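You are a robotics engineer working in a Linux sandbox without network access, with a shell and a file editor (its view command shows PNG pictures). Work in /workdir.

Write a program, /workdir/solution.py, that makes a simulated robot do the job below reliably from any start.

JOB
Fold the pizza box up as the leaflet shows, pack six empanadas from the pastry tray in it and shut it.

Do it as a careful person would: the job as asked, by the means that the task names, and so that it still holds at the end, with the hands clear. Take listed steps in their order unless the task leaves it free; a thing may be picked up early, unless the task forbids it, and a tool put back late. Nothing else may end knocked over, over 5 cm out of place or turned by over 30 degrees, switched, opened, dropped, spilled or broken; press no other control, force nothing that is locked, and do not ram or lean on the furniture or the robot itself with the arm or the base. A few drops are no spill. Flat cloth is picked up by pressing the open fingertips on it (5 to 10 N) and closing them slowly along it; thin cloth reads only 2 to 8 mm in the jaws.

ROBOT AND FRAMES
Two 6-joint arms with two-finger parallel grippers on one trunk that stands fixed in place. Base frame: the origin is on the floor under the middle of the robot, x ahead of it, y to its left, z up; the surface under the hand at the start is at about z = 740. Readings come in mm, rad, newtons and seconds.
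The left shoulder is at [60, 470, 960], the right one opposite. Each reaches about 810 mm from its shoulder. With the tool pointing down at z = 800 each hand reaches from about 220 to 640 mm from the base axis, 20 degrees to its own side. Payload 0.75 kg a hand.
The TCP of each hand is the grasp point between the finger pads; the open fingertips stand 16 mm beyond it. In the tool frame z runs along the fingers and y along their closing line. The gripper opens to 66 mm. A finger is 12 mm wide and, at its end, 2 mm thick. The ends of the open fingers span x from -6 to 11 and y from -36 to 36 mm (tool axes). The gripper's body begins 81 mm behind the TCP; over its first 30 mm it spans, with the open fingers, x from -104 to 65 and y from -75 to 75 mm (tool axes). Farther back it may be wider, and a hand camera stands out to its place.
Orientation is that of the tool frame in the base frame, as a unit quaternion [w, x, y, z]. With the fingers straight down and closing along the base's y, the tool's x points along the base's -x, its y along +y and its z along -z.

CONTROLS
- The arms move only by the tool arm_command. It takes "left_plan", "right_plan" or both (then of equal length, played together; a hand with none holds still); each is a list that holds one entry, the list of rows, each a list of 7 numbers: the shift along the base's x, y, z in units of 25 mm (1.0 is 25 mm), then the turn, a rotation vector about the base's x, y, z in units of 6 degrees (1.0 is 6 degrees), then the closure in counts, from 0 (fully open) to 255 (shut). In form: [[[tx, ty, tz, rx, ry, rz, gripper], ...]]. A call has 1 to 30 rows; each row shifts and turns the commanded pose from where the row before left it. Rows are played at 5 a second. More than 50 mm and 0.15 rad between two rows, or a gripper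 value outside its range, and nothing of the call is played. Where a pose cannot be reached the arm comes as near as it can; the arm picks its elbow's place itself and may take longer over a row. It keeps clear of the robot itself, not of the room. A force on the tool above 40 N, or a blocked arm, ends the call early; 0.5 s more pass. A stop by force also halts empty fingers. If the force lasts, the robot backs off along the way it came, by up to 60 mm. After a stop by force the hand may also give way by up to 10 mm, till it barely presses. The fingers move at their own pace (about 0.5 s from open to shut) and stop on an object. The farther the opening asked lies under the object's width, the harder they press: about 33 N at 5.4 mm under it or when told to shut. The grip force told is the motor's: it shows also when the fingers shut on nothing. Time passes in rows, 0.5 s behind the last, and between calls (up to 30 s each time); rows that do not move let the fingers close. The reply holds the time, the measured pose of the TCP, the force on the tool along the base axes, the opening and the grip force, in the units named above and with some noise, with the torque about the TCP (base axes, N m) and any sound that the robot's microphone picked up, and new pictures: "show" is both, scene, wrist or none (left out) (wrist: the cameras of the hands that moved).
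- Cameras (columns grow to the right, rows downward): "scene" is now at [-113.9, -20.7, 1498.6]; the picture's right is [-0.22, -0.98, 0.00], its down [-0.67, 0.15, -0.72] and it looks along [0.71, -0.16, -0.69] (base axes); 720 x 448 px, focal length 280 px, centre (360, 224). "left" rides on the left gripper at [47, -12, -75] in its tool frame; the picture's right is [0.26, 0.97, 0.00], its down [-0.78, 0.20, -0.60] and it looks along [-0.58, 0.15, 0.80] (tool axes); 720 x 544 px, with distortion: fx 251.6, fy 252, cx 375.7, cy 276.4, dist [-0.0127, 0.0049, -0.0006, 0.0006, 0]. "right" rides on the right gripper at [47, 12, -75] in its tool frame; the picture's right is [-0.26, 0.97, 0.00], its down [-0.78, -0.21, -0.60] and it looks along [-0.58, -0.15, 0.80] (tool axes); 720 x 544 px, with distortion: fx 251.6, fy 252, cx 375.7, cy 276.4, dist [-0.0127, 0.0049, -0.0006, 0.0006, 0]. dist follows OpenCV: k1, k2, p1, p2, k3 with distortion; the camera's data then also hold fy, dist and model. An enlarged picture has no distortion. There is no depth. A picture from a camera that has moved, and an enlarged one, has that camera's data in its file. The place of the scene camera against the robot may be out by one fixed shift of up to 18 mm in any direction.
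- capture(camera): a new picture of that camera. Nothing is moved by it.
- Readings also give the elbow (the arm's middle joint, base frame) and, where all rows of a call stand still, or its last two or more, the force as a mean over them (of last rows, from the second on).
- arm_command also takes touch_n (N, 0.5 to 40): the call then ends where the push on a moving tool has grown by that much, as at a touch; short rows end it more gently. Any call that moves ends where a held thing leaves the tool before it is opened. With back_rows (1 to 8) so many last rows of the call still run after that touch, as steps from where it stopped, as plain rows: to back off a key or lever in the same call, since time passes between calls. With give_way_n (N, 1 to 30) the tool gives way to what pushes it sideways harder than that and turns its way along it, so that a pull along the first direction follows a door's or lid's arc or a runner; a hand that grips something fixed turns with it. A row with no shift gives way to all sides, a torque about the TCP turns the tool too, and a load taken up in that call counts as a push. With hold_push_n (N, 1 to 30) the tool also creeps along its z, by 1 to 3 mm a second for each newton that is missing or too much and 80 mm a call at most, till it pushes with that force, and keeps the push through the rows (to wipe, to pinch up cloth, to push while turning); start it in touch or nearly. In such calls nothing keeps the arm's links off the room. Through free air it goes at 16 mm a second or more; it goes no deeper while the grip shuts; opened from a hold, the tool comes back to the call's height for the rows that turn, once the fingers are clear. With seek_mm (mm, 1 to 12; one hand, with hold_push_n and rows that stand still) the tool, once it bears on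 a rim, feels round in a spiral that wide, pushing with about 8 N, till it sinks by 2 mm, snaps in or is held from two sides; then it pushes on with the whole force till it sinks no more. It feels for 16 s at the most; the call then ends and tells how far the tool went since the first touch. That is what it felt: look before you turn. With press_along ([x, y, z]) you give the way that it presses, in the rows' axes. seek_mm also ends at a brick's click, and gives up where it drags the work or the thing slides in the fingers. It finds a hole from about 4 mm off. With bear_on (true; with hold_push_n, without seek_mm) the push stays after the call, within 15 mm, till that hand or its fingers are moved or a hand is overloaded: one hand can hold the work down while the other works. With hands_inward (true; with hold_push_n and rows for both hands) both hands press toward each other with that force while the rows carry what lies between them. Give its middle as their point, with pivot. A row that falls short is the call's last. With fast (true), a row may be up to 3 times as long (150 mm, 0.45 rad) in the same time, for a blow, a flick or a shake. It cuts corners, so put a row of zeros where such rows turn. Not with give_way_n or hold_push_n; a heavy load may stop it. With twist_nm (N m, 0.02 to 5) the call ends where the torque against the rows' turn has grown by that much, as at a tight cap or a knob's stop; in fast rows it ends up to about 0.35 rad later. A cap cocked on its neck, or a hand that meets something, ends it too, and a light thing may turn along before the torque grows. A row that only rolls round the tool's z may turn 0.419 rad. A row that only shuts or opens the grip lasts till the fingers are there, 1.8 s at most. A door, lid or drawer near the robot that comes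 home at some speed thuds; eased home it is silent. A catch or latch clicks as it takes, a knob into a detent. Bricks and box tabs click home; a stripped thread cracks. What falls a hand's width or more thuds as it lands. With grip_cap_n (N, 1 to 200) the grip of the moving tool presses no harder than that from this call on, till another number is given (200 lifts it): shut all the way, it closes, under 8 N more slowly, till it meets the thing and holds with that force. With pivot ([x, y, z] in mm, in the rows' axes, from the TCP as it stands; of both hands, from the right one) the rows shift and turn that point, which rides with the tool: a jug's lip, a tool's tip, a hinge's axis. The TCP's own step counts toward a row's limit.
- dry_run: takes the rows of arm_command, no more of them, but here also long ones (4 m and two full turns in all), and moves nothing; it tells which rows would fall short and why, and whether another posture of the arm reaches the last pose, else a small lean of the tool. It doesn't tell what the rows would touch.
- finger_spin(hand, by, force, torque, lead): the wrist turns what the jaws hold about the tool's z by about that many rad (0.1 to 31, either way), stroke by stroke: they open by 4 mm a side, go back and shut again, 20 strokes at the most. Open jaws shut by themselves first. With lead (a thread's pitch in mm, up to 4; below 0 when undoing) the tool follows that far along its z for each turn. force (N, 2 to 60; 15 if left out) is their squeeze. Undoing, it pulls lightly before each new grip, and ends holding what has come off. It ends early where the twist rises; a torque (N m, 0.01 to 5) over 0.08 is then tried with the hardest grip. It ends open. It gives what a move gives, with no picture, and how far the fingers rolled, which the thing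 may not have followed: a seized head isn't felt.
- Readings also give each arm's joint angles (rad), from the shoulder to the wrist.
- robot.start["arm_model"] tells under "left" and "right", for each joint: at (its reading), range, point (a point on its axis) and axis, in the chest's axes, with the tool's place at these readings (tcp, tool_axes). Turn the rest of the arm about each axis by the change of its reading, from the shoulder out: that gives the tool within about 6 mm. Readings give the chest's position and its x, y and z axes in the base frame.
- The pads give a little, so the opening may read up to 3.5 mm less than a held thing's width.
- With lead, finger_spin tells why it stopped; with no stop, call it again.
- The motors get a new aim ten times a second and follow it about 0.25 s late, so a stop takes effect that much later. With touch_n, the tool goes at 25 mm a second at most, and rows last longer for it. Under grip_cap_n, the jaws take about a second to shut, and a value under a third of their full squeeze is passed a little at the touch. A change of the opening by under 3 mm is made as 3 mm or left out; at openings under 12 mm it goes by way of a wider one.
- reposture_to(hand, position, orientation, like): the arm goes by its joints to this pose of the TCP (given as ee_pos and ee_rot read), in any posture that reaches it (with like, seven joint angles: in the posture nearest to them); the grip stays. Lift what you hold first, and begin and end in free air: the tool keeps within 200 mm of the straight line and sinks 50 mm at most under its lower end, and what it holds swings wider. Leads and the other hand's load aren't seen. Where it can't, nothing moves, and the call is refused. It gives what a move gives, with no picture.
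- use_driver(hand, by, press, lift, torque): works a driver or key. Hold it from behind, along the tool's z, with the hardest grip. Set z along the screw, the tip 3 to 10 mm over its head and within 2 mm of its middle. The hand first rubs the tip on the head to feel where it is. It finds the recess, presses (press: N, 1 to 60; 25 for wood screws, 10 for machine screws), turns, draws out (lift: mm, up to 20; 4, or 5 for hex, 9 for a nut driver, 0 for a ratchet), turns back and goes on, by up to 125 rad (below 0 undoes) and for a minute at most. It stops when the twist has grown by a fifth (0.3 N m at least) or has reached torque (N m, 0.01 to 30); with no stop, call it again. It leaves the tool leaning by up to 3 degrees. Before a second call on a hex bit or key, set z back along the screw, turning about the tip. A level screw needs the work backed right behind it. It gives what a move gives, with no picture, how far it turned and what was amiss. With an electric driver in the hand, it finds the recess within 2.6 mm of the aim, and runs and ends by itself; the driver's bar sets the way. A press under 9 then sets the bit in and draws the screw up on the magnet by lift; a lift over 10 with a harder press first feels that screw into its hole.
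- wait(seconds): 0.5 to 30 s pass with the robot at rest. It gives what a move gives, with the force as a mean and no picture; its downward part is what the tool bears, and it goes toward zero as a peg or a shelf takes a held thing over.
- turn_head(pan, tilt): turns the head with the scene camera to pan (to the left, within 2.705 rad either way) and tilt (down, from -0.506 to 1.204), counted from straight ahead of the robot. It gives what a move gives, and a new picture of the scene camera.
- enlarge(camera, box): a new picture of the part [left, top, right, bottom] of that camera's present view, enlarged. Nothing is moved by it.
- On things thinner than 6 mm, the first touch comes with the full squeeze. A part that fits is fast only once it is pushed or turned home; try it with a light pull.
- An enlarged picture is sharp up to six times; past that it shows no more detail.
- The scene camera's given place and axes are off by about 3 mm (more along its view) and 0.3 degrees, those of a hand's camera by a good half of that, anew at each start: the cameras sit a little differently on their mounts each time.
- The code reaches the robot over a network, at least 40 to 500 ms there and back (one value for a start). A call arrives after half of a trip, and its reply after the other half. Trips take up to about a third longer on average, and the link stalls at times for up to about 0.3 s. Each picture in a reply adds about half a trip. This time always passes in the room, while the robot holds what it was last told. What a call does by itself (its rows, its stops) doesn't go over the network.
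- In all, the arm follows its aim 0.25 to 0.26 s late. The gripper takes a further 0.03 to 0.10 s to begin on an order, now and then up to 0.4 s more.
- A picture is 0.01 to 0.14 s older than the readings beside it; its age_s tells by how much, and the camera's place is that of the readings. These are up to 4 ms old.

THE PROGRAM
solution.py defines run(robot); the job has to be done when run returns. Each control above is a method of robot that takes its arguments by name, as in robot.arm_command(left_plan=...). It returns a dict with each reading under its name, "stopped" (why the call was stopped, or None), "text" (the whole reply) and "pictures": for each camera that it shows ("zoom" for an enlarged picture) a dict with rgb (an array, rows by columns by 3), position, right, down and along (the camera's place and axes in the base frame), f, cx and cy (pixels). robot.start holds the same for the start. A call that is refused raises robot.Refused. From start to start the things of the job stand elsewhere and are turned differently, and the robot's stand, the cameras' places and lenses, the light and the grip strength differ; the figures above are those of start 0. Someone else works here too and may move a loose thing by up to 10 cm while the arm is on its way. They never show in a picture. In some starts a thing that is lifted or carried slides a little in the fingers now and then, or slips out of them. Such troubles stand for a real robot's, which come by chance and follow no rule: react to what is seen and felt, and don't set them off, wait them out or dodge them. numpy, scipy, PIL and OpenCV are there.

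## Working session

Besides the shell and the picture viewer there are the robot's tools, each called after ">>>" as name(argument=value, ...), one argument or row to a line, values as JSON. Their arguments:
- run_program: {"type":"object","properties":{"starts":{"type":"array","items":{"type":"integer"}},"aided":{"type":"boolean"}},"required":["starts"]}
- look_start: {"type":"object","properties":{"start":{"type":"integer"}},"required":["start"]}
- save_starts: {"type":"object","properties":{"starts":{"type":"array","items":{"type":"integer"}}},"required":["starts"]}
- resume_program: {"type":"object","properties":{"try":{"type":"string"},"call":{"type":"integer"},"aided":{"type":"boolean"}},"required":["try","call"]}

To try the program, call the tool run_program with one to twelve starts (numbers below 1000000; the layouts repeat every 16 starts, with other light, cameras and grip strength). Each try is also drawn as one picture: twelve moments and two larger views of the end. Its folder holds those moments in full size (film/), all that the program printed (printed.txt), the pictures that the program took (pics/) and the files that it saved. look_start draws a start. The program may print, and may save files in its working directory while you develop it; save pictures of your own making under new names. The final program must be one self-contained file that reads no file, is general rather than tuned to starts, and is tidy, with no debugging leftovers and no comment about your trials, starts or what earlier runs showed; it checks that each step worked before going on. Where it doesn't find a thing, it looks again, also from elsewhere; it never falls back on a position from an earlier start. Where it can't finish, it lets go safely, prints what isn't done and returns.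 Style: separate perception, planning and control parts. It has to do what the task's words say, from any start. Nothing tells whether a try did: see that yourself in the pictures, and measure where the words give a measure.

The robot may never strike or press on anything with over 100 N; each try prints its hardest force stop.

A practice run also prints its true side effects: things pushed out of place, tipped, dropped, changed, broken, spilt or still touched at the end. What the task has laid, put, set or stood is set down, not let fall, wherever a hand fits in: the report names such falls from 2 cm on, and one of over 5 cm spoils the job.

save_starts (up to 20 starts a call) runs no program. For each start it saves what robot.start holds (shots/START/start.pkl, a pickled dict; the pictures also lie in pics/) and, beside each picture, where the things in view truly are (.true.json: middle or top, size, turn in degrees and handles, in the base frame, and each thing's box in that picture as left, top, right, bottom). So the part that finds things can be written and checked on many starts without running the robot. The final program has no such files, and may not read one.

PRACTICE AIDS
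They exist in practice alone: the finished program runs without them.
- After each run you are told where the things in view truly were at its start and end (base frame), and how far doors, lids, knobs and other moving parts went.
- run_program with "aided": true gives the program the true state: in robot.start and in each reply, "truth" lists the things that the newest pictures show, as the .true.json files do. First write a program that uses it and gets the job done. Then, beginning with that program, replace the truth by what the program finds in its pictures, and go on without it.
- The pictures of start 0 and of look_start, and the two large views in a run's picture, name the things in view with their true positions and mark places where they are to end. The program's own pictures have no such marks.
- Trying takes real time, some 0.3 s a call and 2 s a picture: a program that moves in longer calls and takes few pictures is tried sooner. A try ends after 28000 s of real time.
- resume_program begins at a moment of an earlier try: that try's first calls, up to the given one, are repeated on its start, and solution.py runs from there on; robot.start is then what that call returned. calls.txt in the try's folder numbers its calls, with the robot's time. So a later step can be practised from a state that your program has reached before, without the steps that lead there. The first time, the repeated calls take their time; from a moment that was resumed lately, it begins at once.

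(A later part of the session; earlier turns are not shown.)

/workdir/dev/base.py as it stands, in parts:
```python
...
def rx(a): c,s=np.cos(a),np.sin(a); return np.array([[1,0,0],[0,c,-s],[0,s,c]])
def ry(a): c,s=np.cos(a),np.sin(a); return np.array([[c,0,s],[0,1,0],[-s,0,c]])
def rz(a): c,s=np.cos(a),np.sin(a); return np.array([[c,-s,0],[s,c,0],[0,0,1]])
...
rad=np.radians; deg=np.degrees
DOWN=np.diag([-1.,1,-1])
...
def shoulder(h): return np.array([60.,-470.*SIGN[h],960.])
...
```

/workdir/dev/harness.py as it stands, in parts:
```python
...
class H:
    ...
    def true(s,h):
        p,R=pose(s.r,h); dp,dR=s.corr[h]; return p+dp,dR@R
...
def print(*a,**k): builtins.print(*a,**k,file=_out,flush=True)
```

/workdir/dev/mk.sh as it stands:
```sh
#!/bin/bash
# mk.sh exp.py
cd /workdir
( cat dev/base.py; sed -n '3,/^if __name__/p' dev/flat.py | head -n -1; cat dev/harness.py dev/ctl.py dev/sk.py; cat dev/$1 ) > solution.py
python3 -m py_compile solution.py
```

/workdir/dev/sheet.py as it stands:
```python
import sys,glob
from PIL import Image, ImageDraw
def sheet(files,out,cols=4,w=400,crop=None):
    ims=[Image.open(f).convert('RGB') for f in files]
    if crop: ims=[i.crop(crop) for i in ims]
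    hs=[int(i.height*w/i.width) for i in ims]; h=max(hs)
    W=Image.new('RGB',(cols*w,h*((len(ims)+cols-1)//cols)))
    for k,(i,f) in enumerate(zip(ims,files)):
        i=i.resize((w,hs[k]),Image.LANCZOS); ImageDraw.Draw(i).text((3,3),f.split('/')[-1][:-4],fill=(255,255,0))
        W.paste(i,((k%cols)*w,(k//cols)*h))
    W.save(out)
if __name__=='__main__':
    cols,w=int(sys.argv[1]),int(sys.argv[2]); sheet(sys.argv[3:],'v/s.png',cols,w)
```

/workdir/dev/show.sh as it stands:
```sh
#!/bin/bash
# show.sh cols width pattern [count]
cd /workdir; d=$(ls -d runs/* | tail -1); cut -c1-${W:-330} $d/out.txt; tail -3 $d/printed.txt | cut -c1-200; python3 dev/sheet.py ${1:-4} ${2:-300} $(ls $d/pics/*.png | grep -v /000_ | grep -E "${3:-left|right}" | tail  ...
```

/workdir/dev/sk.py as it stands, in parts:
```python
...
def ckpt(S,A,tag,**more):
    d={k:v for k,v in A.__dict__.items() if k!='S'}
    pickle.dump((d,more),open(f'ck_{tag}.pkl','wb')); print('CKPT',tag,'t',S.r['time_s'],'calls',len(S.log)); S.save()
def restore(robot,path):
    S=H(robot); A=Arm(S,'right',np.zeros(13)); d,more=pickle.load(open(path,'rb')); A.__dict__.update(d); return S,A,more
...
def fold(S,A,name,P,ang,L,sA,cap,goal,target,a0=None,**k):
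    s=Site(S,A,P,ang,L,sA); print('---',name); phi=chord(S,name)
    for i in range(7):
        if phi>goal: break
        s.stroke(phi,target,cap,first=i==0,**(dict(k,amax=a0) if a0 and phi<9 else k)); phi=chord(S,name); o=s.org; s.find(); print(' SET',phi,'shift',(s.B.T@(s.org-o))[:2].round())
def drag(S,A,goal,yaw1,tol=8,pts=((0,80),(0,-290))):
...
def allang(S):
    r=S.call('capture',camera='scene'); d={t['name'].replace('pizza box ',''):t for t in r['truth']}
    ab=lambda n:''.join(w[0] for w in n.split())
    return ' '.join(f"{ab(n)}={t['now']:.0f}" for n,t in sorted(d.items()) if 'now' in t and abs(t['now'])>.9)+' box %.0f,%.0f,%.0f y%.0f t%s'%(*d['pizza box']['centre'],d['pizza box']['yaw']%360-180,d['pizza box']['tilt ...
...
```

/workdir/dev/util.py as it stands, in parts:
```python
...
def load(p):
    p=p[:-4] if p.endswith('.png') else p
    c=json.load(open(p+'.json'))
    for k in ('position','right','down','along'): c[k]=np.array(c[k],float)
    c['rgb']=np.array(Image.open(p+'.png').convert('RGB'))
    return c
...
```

```bash
cd /workdir && cat > dev/e34.py <<'EOF'
def run(robot):
    S,A,m=restore(robot,'/workdir/runs/045_start3/ck_lock.pkl')
    drag(S,A,np.array([425,-335]),0,pts=((0,50),(0,-290)))
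    fold(S,A,'left lid wing',(122,-330),180,40.3,-1,11,88,158,wait=12,amax=46)
    ckpt(S,A,'w1',**m)
    fold(S,A,'right lid wing',(-122,-330),0,40.3,1,11,88,158,wait=12,amax=46)
    ckpt(S,A,'w2',**m)
    fold(S,A,'lid flap',(0,-374),90,41.2,1,11,95,166,wait=15,amax=46)
    print(allang(S))
    ckpt(S,A,'flap',**m)
EOF
bash dev/mk.sh e34.py; tail -2 runs/045_start3/calls.txt
```

```text
345 613.4 s arm_command
346 613.6 s capture
```

>>> resume_program(
  try="runs/045_start3",
  call=345,
  aided=true,
)

```text
start 3: the program ran to its end; ended at 890 s after 132 calls; force stops 0; side effects: none; picture: runs/046_start3/film.png
truly, at the start (base frame, mm): pizza box middle [447.0, -328.0, 741.0], turned -178.0 degrees; empanada middle [448.0, 58.0, 758.0], turned -75.0 degrees; pizza box inside top [447.0, -330.0, 743.0], turned -178.0 degrees; empanada middle [367.0, 41.0, 758.0], turned -81.0 degrees; empanada middle [529.0, 75.0, 758.0], turned -82.0 degrees; empanada middle [506.0, 189.0, 758.0], turned -76.0 degrees; empanada middle [343.0, 155.0, 758.0], turned -74.0 degrees; empanada middle [424.0, 172.0, 758.0], turned -80.0 degrees; pastry tray middle [437.0, 115.0, 746.0], turned -78.0 degrees; pizza box right front ear middle [291.0, -197.0, 741.0], turned to 0.0 degrees (shut 90.0, open 0.0); pizza box wall top middle [440.0, -164.0, 741.0], turned to -0.0 degrees (shut 90.0, open 0.0); pizza box inner wall middle [439.0, -137.0, 741.0], turned to 0.0 degrees (shut 90.0, open 0.0); pizza box front wall middle [442.0, -192.0, 741.0], turned to -0.0 degrees (shut 90.0, open 0.0); pizza box right side middle [296.0, -334.0, 741.0], turned to 0.0 degrees (shut 90.0, open 0.0); pizza box left front ear middle [592.0, -185.0, 741.0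], turned to 0.0 degrees (shut 90.0, open 0.0); pizza box right back ear middle [302.0, -470.0, 741.0], turned to 0.0 degrees (shut 90.0, open 0.0)
truly, at the end (base frame, mm): pizza box middle [415.0, -324.0, 742.0], turned -178.0 degrees; empanada middle [448.0, 58.0, 758.0], turned -75.0 degrees; pizza box inside top [415.0, -325.0, 743.0], turned -178.0 degrees; empanada middle [367.0, 41.0, 758.0], turned -81.0 degrees; empanada middle [529.0, 75.0, 758.0], turned -82.0 degrees; empanada middle [506.0, 189.0, 758.0], turned -76.0 degrees; empanada middle [343.0, 155.0, 758.0], turned -74.0 degrees; empanada middle [424.0, 172.0, 758.0], turned -80.0 degrees; pizza box lid flap middle [427.0, -693.0, 761.0], turned to 100.9 degrees (shut 90.0, open 0.0); pizza box lid middle [423.0, -591.0, 741.0], turned to 0.0 degrees (shut 90.0, open 0.0); pizza box left lid wing middle [544.0, -590.0, 761.0], turned to 95.0 degrees (shut 90.0, open 0.0); pizza box right lid wing middle [303.0, -598.0, 761.0], turned to 95.5 degrees (shut 90.0, open 0.0); pizza box wall top middle [411.0, -215.0, 790.0], turned to 93.2 degrees (shut 90.0, open 0.0); pizza box front wall middle [411.0, -212.0, 766.0], turned to 89.4 degrees (shut 90.0, open 0.0); pizza box back wall middle [419.0, -460.0, 741.0], turned to -0.0 degrees (shut 90.0, open 0.0); pizza box inner wall middle [411.0, -219.0, 766.0], turned to 86.0 degrees (shut 90.0, open 0.0)
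truly, parts that move: pizza box right front ear turns from 90 (shut) to 0 (open) degrees: 0 at the start, 0 to 0 on the way, 0 at the end; pizza box wall top turns from 90 (shut) to 0 (open) degrees: -0 at the start, -0 to 93.3 on the way, 93.2 at the end; pizza box inner wall turns from 90 (shut) to 0 (open) degrees: 0 at the start, 0 to 109.3 on the way, 86 at the end; pizza box front wall turns from 90 (shut) to 0 (open) degrees: -0 at the start, -0 to 90.1 on the way, 89.4 at the end; pizza box right side turns from 90 (shut) to 0 (open) degrees: 0 at the start, 0 to 90.1 on the way, 89.9 at the end; pizza box left front ear turns from 90 (shut) to 0 (open) degrees: 0 at the start, 0 to 0 on the way, 0 at the end; pizza box right back ear turns from 90 (shut) to 0 (open) degrees: 0 at the start, 0 to 83.6 on the way, 83.4 at the end; pizza box left side turns from 90 (shut) to 0 (open) degrees: 90.1 at the start, 88.8 to 90.1 on the way, 89.6 at the end
```

```bash
cd /workdir && W=340 bash dev/show.sh 4 300 "left|right" 12
```

```text
drag [ 399. -268.] 2.5
drag [ 430. -335.] 2.3
drag [ 424. -335.] 1.0
--- left lid wing
 land -1.2,-1.0 F7 a=22 shut A 20.2,-0.4 r -2.5 g 59.6 n 9.3 F [-1. 20.] q5 66 lbe=84.2 wt=93.3 fw=89.4 iw=85.9 | aim 72 roll A 22.0,0.1 r 44.8 g 47.0 n 0.1 F [-4. 21.] q5 23  | SET 0.1 shift [ 0. -1.]
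 land 0.5,0.3 F7 a=22 shut A 21.1,-0.7 r -2.6 g 58.6 n 6.0 F [-8. 20.] q5 66  | aim 72 roll A 22.5,-0.2 r 44.9 g 43.1 n 0.1 F [-6. 18.] q5 23 llw=1.2 | SET 1.2 shift [ 3. -1.]
 land 0.2,-0.2 F6 a=22 shut A 20.8,-0.6 r -2.4 g 59.6 n 9.1 F [-7. 17.] q5 66  |STOP  the held thing left the tool; the commanded  aim 73 roll A 22.3,1.0 r 44.3 g 43.8 n 0.1 F [1. 0.] q5 23 llw=28.5 | SET 28.1 shift [12. -3.]
 land 1.7,-0.0 F4 a=26 shut A 27.2,-0.4 r -1.4 g 58.5 n 5.6 F [-6. 19.] q5 59  | aim 135 roll A 28.6,0.2 r 44.1 g 16.5 n 3.0 F [ 0. 20.] q5 25 llw=134.8 | SET 74.4 shift [ 5. -1.]
 land 1.3,-0.1 F9 a=46 shut A 47.0,-0.4 r -1.5 g 56.1 n 1.4 F [-0. 21.] q5 55 llw=74.4 | aim 158 roll A 47.3,0.5 r 44.5 g 16.4 n 0.0 F [-7. 12.] q5 27 llw=159.0 | SET 95.1 shift [ 1. -2.]
CKPT w1 t 727.4 calls 55
--- right lid wing
 land -1.8,-0.9 F18 a=22 shut A 19.6,0.0 r -2.3 g 63.7 n 10.9 F [-11.  25.] q5 23 rbe=83.5 |STOP  the held thing left the tool; the commanded  aim 72 roll A 17.6,1.8 r 45.8 g 45.3 n 0.9 F [-2.  5.] q5 81 rlw=63.3 llw=95.0 | SET 34.2 shift [8. 0.]
 land -0.9,1.5 F21 a=28 shut A 19.8,-1.1 r -0.1 g 57.1 n 2.3 F [-8. 26.] q5 27 rlw=-0.1 | again A 12.4,-1.6 r 0.0 g 49.5 n 4.6 F [-2. 26.] q5 27  | aim 135 roll A 13.7,-0.7 r 45.9 g 10.8 n 0.1 F [-8. 22.] q5 81 rlw=12.5 | SET 12.5 shift [10. -2.]
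 land -0.4,-1.3 F9 a=22 shut A 21.1,-0.1 r -1.2 g 63.7 n 11.1 F [-1. 18.] q5 27  | aim 85 roll A 18.6,1.2 r 45.2 g 44.7 n 8.8 F [-7. 23.] q5 82 rlw=84.5 | SET 44.0 shift [ 1. -0.]
 land -3.1,0.0 F13 land -1.7,-0.4 F16 a=32 shut A 30.2,0.4 r -0.3 g 57.6 n 3.9 F [-2. 18.] q5 28 rlw=45.1 | aim 158 roll A 29.5,1.1 r 45.4 g 10.2 n 0.1 F [-11.  22.] q5 84 rlw=158.7 | SET 95.5 shift [ 5. -3.]
CKPT w2 t 806.8 calls 94
--- lid flap
 land 0.7,-0.7 F5 a=21 shut A 20.1,-0.6 r -2.4 g 61.0 n 11.7 F [-6. 17.] q5 49 rlw=95.5 | aim 71 roll A 20.3,0.9 r 44.5 g 45.3 n 0.0 F [-2. 16.] q5 45  | SET 0.0 shift [-3.  2.]
 land -1.6,-0.3 F8 a=21 shut A 18.5,-0.3 r -2.3 g 58.6 n 5.1 F [-5. 20.] q5 49  | aim 70 roll A 18.5,0.8 r 45.0 g 45.2 n 0.1 F [-2. 18.] q5 45 lf=21.4 | SET 21.4 shift [0. 1.]
 land -0.9,-0.1 F9 a=23 shut A 22.1,-0.3 r -0.7 g 58.4 n 6.0 F [-3. 21.] q5 47  | aim 135 roll A 22.8,1.1 r 45.4 g 20.4 n 0.0 F [-5. 18.] q5 45 lf=123.6 | SET 74.3 shift [ 3. -0.]
 land 1.9,0.2 F10 a=46 shut A 47.8,-0.3 r -0.7 g 56.6 n 1.1 F [-1. 22.] q5 45 lf=74.3 | aim 166 roll A 45.4,1.0 r 44.9 g 9.8 n 0.0 F [-0. 16.] q5 47 lf=167.5 | SET 100.9 shift [1. 4.]
fw=89 iw=86 llw=95 lf=101 rlw=96 wt=93 box 415,-324,742 y2 t0
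CKPT flap t 889.9 calls 132
```

```bash
cd /workdir && ls shots/11/pics && cat > dev/r3.py <<'EOF'
import sys,json,glob; sys.path.insert(0,'/workdir/dev')
from base import *
def truth(s):
    T=[]
    for f in glob.glob(f'shots/{s}/pics/*.true.json'):
        d=json.load(open(f)); T+=d if isinstance(d,list) else d['things']
    return T
def lean(h,c,yaw):
    best=None
    for tl in (0,8,-8):
      for la in sorted(range(-60,61,2),key=abs):
        R=rz(rad(yaw))@rx(rad(tl))@ry(rad(la))@DOWN
        p=np.array([c[0],c[1],752.])-R@[0,0,12]; w=p-199.7*R[:,2]-shoulder(h)
        if np.linalg.norm(w)<592 and (best is None or abs(la)+abs(tl)<abs(best[0])+abs(best[1])): best=(la,tl); break
    return 'xx' if best is None else f'{abs(best[0])}'+("t" if best[1] else '')
if __name__=='__main__':
  for s in range(16):
    T=truth(s); E={tuple(t['centre']):t for t in T if t['name']=='empanada'}
    E=sorted(E.values(),key=lambda t:np.hypot(t['centre'][0]-60,t['centre'][1]+470))
    tr=[t for t in T if t['name']=='pastry tray']; lf=[t for t in T if 'leaflet' in t['name']]
    print(s,tr and (tr[0]['centre'][:2],tr[0]['yaw']),'|',' '.join(f"({t['centre'][0]:.0f},{t['centre'][1]:.0f},{t['yaw']:.0f} R{lean('right',t['centre'],t['yaw'])} L{lean('left',t['centre'],t['yaw'])})" for t in E),lf and (lf[0]['centre'],lf[0]['yaw']))
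  print(lf[0])
EOF
python3 dev/r3.py
```

```text
000_left.json
000_left.png
000_left.true.json
000_right.json
000_right.png
000_right.true.json
000_scene.json
000_scene.png
000_scene.true.json
0 ([447.0, 163.0], -93.0) | (360,110,-96 R20 L0) (443,105,-90 R38 L0) (526,100,-97 R56t L2) (367,226,-89 Rxx L0) (450,221,-95 Rxx L0) (533,216,-91 Rxx L0) []
1 ([435.0, 113.0], 4.0) | (382,26,8 R0 L0) (377,109,2 R28t L0) (498,33,1 R24t L12) (493,116,7 Rxx L0) (372,192,6 Rxx L0) (488,199,0 Rxx L0) []
2 ([391.0, 164.0], 79.0) | (298,124,81 R14 L0) (380,107,77 R20 L0) (461,91,83 R34 L0) (321,237,75 R54 L0) (403,221,82 Rxx L0) (484,204,76 Rxx L0) []
3 ([437.0, 115.0], -78.0) | (367,41,-81 R2 L0) (448,58,-75 R20t L0) (343,155,-74 R30t L0) (529,75,-82 Rxx L8) (424,172,-80 Rxx L0) (506,189,-76 Rxx L0) []
4 ([495.0, 110.0], -95.0) | (406,60,-98 R14 L0) (489,52,-92 R32 L4) (571,44,-99 R52t L34t) (417,176,-91 R60 L0) (500,168,-97 Rxx L0) (582,160,-93 Rxx L0t) []
5 ([450.0, 42.0], -92.0) | (365,-13,-95 R0 L0) (448,-16,-89 R2 L12) (368,103,-88 R20 L0) (531,-18,-96 R24 L32t) (451,100,-94 R36 L0) (534,98,-90 Rxx L6) []
6 ([333.0, 46.0], -95.0) | (245,-3,-98 R0 L0) (327,-11,-92 R0 L0) (410,-19,-99 R0 L4) (256,112,-91 R8 L0) (338,104,-97 R14 L0) (421,96,-93 R28 L0) []
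7 ([396.0, 198.0], -88.0) | (315,137,-91 R20 L0) (398,140,-85 R40 L0) (481,143,-92 Rxx L0) (311,253,-84 Rxx L0) (394,256,-90 Rxx L0) (476,259,-86 Rxx L0) []
8 ([389.0, 41.0], -87.0) | (309,-22,-90 R0 L0) (392,-17,-84 R0 L0) (303,94,-83 R8 L0) (475,-13,-91 R10 L18) (385,98,-89 R22 L0) (468,103,-85 R40t L0) []
9 ([328.0, 92.0], -93.0) | (242,39,-96 R0 L0) (325,34,-90 R0 L0) (408,30,-97 R6 L0) (248,155,-89 R18 L0) (331,150,-95 R26 L0) (414,146,-91 R44 L0) []
10 ([405.0, 110.0], 174.0) | (339,34,170 R0 L0) (454,22,176 R8t L2) (347,116,177 R40t L0) (463,105,172 Rxx L0) (356,199,171 Rxx L0) (471,187,178 Rxx L0) []
11 [] | (419,59,-94 R16 L0) (502,57,-88 R32t L6) (422,175,-87 Rxx L0) (585,55,-95 Rxx L34t) (505,173,-93 Rxx L0) (588,171,-89 Rxx L0t) []
12 ([321.0, 112.0], -90.0) | (237,54,-93 R0 L0) (320,54,-87 R0 L0) (403,53,-94 R12 L0) (237,170,-86 R22 L0) (320,170,-92 R32 L0) (403,169,-88 R54 L0) []
13 ([338.0, 91.0], -87.0) | (258,29,-90 R0 L0) (341,33,-84 R0 L0) (423,37,-91 R12 L0) (252,145,-83 R16 L0) (335,149,-89 R28 L0) (418,153,-85 R46t L0) ([670.0, -224.0, 873.0], -94.0)
14 ([326.0, 154.0], -101.0) | (232,114,-104 R6 L0) (314,98,-98 R10 L0) (395,81,-105 R16 L0) (255,228,-97 R42 L0) (337,211,-103 R46 L0) (418,195,-99 R58t L0) []
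15 ([354.0, 150.0], -97.0) | (264,103,-100 R6 L0) (347,92,-94 R12 L0) (429,82,-101 R22 L0) (279,218,-93 R42 L0) (361,207,-99 R50 L0) (444,197,-95 Rxx L0) []Traceback (most recent call last):
  File "/workdir/dev/r3.py", line 22, in <module>
    print(lf[0])
          ~~^^^
IndexError: list index out of range
```

```bash
cd /workdir; ls dev; cat dev/mk.sh dev/show.sh; cat dev/base.py dev/ctl.py
```

```text
base.py
c1.py
c2.py
c3.py
c4.py
ctl.py
e1.py
e10.py
e11.py
e12.py
e13.py
e14.py
e15.py
e16.py
e17.py
e18.py
e19.py
e2.py
e20.py
e21.py
e22.py
e23.py
e24.py
e25.py
e26.py
e27.py
e28.py
e29.py
e3.py
e30.py
e31.py
e32.py
e33.py
e34.py
e4.py
e5.py
e6.py
e7.py
e8.py
e9.py
flat.py
g1.py
g2.py
harness.py
k1.py
kin.py
mk.sh
r1.py
r2.py
r3.py
sheet.py
show.sh
sk.py
util.py
#!/bin/bash
# mk.sh exp.py
cd /workdir
( cat dev/base.py; sed -n '3,/^if __name__/p' dev/flat.py | head -n -1; cat dev/harness.py dev/ctl.py dev/sk.py; cat dev/$1 ) > solution.py
python3 -m py_compile solution.py
#!/bin/bash
# show.sh cols width pattern [count]
cd /workdir; d=$(ls -d runs/* | tail -1); cut -c1-${W:-330} $d/out.txt; tail -3 $d/printed.txt | cut -c1-200; python3 dev/sheet.py ${1:-4} ${2:-300} $(ls $d/pics/*.png | grep -v /000_ | grep -E "${3:-left|right}" | tail -n ${4:-12})
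import numpy as np, cv2, pickle
from scipy.spatial.transform import Rotation as Rot
np.set_printoptions(precision=2,suppress=True,linewidth=200)
def rx(a): c,s=np.cos(a),np.sin(a); return np.array([[1,0,0],[0,c,-s],[0,s,c]])
def ry(a): c,s=np.cos(a),np.sin(a); return np.array([[c,0,s],[0,1,0],[-s,0,c]])
def rz(a): c,s=np.cos(a),np.sin(a); return np.array([[c,-s,0],[s,c,0],[0,0,1]])
def rv(R): return Rot.from_matrix(R).as_rotvec()
def mat(v): return Rot.from_rotvec(v).as_matrix()
def quat(q): return Rot.from_quat([q[1],q[2],q[3],q[0]]).as_matrix()
rad=np.radians; deg=np.degrees
DOWN=np.diag([-1.,1,-1])
SIGN={'left':-1,'right':1}
def shoulder(h): return np.array([60.,-470.*SIGN[h],960.])
QMIN=np.array([-3.054,-1.815,0.035,-3.054,-1.832,-3.054]); QMAX=np.array([3.054,1.2217,3.106,3.054,2.199,3.054])
def fk(h,q,jac=False):
    s=SIGN[h]; p=shoulder(h); P=[p,p]; R=rz(s*q[0]); A=[np.array([0,0,s*1.]),R[:,1]]
    R=R@ry(q[1]); p=p+R@[59.55,0,300]; P.append(p); A.append(R[:,1])
    R=R@ry(q[2]); p=p+R@[0,0,300]; P.append(p); A.append(s*R[:,2])
    R=R@rz(s*q[3]); P.append(p); A.append(R[:,1])
    R=R@ry(q[4]); p=p+R@[0,0,199.7]; P.append(p); A.append(s*R[:,2])
    R=R@rz(s*q[5])
    if jac:
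        P=np.array(P);A=np.array(A)
        return p,R,np.vstack([np.cross(A,p-P).T,A.T]),P
    return p,R
def ik(h,p,R,flip=False):
    s=SIGN[h]; w=np.asarray(p)-199.7*R[:,2]-shoulder(h)
    psi=np.arctan2(w[1],w[0]); r=np.hypot(w[0],w[1]); d=np.linalg.norm(w)
    L1=np.hypot(59.55,300); off=np.arctan2(59.55,300)
    c=(d*d-L1*L1-300**2)/(2*L1*300)
    if abs(c)>1: return None
    e=np.arccos(c); a=np.arctan2(r,w[2])-np.arctan2(300*np.sin(e),L1+300*np.cos(e))
    q2=a-off; q3=e+off
    W=(rz(psi)@ry(q2+q3)).T@R
    b=np.arccos(np.clip(W[2,2],-1,1)); a1=np.arctan2(W[1,2],W[0,2]); a3=np.arctan2(W[2,1],-W[2,0])
    if flip: b=-b; a1-=np.pi*np.sign(a1); a3-=np.pi*np.sign(a3)
    return np.array([s*psi,q2,q3,s*a1,b,s*a3])
def qof(r,h): return np.array(r[h+'_joint angles'])[[0,1,3,4,5,6]]
def pose(r,h): return np.array(r[h+'_ee_pos'],float),quat(r[h+'_ee_rot'])
def rows_between(p0,R0,p1,R1,g,step=30,turn=0.12,n=None):
    d=np.asarray(p1)-p0; w=rv(R1@R0.T)
    n=n or max(1,int(np.ceil(max(np.linalg.norm(d)/step,np.linalg.norm(w)/turn))))
    return [[*map(float,d/n/25),*map(float,deg(w)/n/6),float(g)]]*n
def gravity(h,q):
    p,R,J,P=fk(h,q,True); tau=np.zeros(6)
    for pt,n,m in (((P[1]+P[2])/2,2,.8),((P[2]+P[3])/2,3,.6),(P[3],3,.4),(P[3]+R[:,2]*100,6,.8)):
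        tau[:n]+=m*np.sum(J[3:,:n].T*np.cross(pt-P[:n],[0,0,-1]),1)
    return tau/[1,700,450,60,60,30]
LAG0=rad([.17,.3,.42,.16,.2,.2]); LAG1=rad([0,.75,0,0,0,0]); SAG=rad([0,1.15,.35,.35,.25,0])
KP=np.array([180,205,230,70,120,30.])
class Arm:
    def __init__(s,S,h,par):
        s.S=S; s.h=h; s.dq=rad(par[:6]); s.base=np.array(par[6:9]); s.flex=rad(np.r_[0,par[9:13],0])
        s.q=qof(S.r,h); s.sg=np.zeros(6); s.cmd=fk(h,s.q-SAG*gravity(h,s.q)); s.gap=66.; s.bias=(np.zeros(3),np.eye(3)); s.flip=False; s.W=np.zeros(6); s.load=np.zeros(6)
        s.goal=s.true()
    def q_read(s):
        p,R=pose(s.S.r,s.h); q=qof(s.S.r,s.h); p0,R0,J,_=fk(s.h,q,True)
        e=np.r_[p-p0,rv(R@R0.T)*100]; J=J*np.r_[1,1,1,100,100,100][:,None]*np.r_[1,1,1,.01,.01,.01][:,None]
        return q+np.linalg.solve(J[:3].T@J[:3]+np.eye(6)*1e4,J[:3].T@e[:3])
    def true(s):
        q=s.q_read(); p,R=fk(s.h,q+s.dq+s.flex*gravity(s.h,q)); return p+s.base,R
    def joints(s,p,R):
        qs=[ik(s.h,p-s.base,R,f) for f in (False,True)]
        qs=[q for q in qs if q is not None and (q>QMIN+.04).all() and (q<QMAX-.04).all()]
        if not qs: raise RuntimeError(f'out of reach {p} {ik(s.h,p-s.base,R)}')
        q=min(qs,key=lambda q:abs(q-s.q).sum())
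        return q-s.dq-s.flex*gravity(s.h,q)
    def row(s,q,gap,W=None):
        if W is not None: s.W=W
        p,R,J,_=fk(s.h,q,True); load=(J[:3].T@s.W[:3]/1000+J[3:].T@s.W[3:])/KP
        s.sg=np.clip(s.sg+(q+load-s.q-s.load)/rad(.08),-1,1); s.q=q; s.load=load; tau=gravity(s.h,q)
        qc=q+(LAG0+LAG1*abs(tau-load*KP/7.3))*s.sg-SAG*tau+load
        p,R=fk(s.h,qc); p=p-s.bias[0]; R=R@s.bias[1].T
        d=p-s.cmd[0]; w=rv(R@s.cmd[1].T); n=int(max(np.linalg.norm(d)/48,np.linalg.norm(w)/.148))+1
        s.cmd=(p,R); s.gap=gap
        return [[*map(float,d/25/n),*map(float,deg(w)/6/n),counts(gap)]]*n
    def rows(s,way,step=25,turn=.1,hold=1):
        rows=[]
        for w in way:
            p,R,g=w[:3]; p0,R0=s.goal; g0=s.gap; d=p-p0; a=rv(R@R0.T); W0=s.W; W=w[3] if len(w)>3 else np.zeros(6)
            n=max(1,int(np.ceil(max(np.linalg.norm(d)/step,np.linalg.norm(a)/turn,np.linalg.norm((W-W0)[:3])/8))))
            for i in range(1,n+1): rows+=s.row(s.joints(p0+d*i/n,mat(a*i/n)@R0),g0+(g-g0)*i/n,W0+(W-W0)*i/n)
            s.goal=(np.array(p,float),R)
        return rows+[[0]*6+[counts(s.gap)]]*hold
    def play(s,rows,show=None,**k):
        for i in range(0,len(rows),30):
            kk=dict(k)
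            if show and i+30>=len(rows): kk['show']=show
            r=s.S.call(**{s.h+'_plan':[rows[i:i+30]]},**kk)
            if r['stopped']:
                s.cmd=pose(r,s.h); s.bias=(np.zeros(3),np.eye(3)); s.q=s.q_read(); s.goal=s.true(); s.W=np.zeros(6); s.load=np.zeros(6); break
        return r
    def learn(s):
        p,R=fk(s.h,s.q_read()); p0,R0=fk(s.h,s.q)
        s.bias=(s.bias[0]+p-p0,R0.T@R@s.bias[1])
    def go(s,way,step=25,turn=.1,hold=1,free=False,**k):
        r=s.play(s.rows(way,step,turn,hold),**k)
        if free and not r['stopped']: s.learn()
        return r
    def travel(s,p,R,gap=None,hold=1,**k):
        q0=s.joints(*s.goal); q1=s.joints(p,R); gap=s.gap if gap is None else gap; n=2
        while True:
            pp=[fk(s.h,q0+(q1-q0)*i/n) for i in range(n+1)]
            if all(np.linalg.norm(a[0]-b[0])<30 and np.linalg.norm(rv(a[1]@b[1].T))<.12 for a,b in zip(pp,pp[1:])): break
            n+=1
        rows=sum((s.row(q0+(q1-q0)*i/n,gap) for i in range(1,n+1)),[]); s.goal=(np.array(p,float),R)
        r=s.play(rows+[[0]*6+[counts(gap)]]*hold,**k)
        if not r['stopped']: s.learn()
        return r
    def tips(s):
        p,R=s.true(); g=s.S.r[s.h+'_finger_gap']; return p+R@[0,-g/2,16],p+R@[0,g/2,16]
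PAR={(0,'right'):[-.6,0,.3,1.2,3.2,-1.9,9,.3,.4,0,-.7,.2,0],(0,'left'):[1.2,.1,1,-2.7,1.1,0,7.2,.9,3,.3,-1.3,.2,.2],
 (7,'right'):[.4,.8,-.7,-2.4,.5,-1.9,-2.2,2.5,1.1,-.2,.1,.3,-.2],(7,'left'):[.8,0,1.2,-2.3,-.3,-.9,0,-.2,4,.3,-1.4,.2,.4]}
PIV={'pizza box':(0,0),'back wall':(0,-111.6),'front wall':(0,111.6),'left side':(126.5,0),'right side':(-126.5,0)}
def truebox(S,r=None):
    r=r or S.call('capture',camera='scene'); a=[];b=[];dirs=[]
    for t in r['truth']:
        n=t['name'].replace('pizza box ','')
        if n in PIV: a.append(PIV[n]); b.append(t.get('pivot',t['centre'])[:2])
        if n=='pizza box': y0=t['yaw']+180
    a=np.array(a,float);b=np.array(b,float);a0,b0=a.mean(0),b.mean(0);Hh=(a-a0).T@(b-b0)
    y=np.arctan2(Hh[0,1]-Hh[1,0],Hh[0,0]+Hh[1,1]) if len(a)>2 else rad(y0)
    return np.r_[b0-rz(y)[:2,:2]@a0,740],deg(y)
PAR[1,'right']=[-.7,-.5,1.4,2,-1.9,.9,-6,-2.4,-1.2,.2,-1.4,-.3,0]; PAR[1,'left']=[.1,.3,.4,-.2,-1.1,.7,-2.4,2,5.8,0,-.3,.1,.2]
def calibrate(A,org,yaw,views=None):
    S=A.S; h=A.h; B=rz(rad(yaw)); L=[]
    views=views or [((20,40,170),0,0,0),((0,60,130),0,-20,70),((60,-60,150),15,10,-60),((-20,-100,150),-15,0,40),((-80,60,140),0,20,0),((-40,0,200),20,-10,-30)]
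    for a,tx,ty,tz in views:
        R=rx(rad(tx))@ry(rad(ty))@rz(rad(tz))@DOWN
        c=A.travel(org+B@a,R,hold=2,show='wrist')['pictures'][h]
        p,R=pose(S.r,h); pt,Rt=A.true(); dR=Rt@R.T
        x0=np.r_[pt+dR@(c['position']-p)-c['position'],rv(dR)]
        x,res,*_=fit(c,org,yaw,x=x0)
        pt=c['position']+x[:3]+mat(x[3:])@(p-c['position']); Rt=mat(x[3:])@R
        if np.median(abs(res))<.4 and len(res)>90: L.append((A.q_read(),pt,Rt))
        def f(z):
            out=[]
            for q,pt,Rt in L:
                p,R=fk(h,q+rad(z[:6])+rad(np.r_[0,z[9:13],0])*gravity(h,q))
                out+=[p+z[6:9]+R@z[13:16]-pt,200*rv(R@Rt.T)]
            return np.r_[np.concatenate(out),z/np.r_[1,1,1,3,3,3,8,8,4,.3,1,.3,.3,1.5,1.5,2.5]*.7]
        z=least_squares(f,np.zeros(16),loss='soft_l1').x
        A.dq=rad(z[:6]); A.base=z[6:9]; A.flex=rad(np.r_[0,z[9:13],0]); A.goal=fk(h,A.q+A.dq+A.flex*gravity(h,A.q)); A.goal=(A.goal[0]+A.base,A.goal[1])
    print('cal',len(L),z,'rms',np.sqrt(np.mean(f(z)[:-16]**2)).round(2))
```

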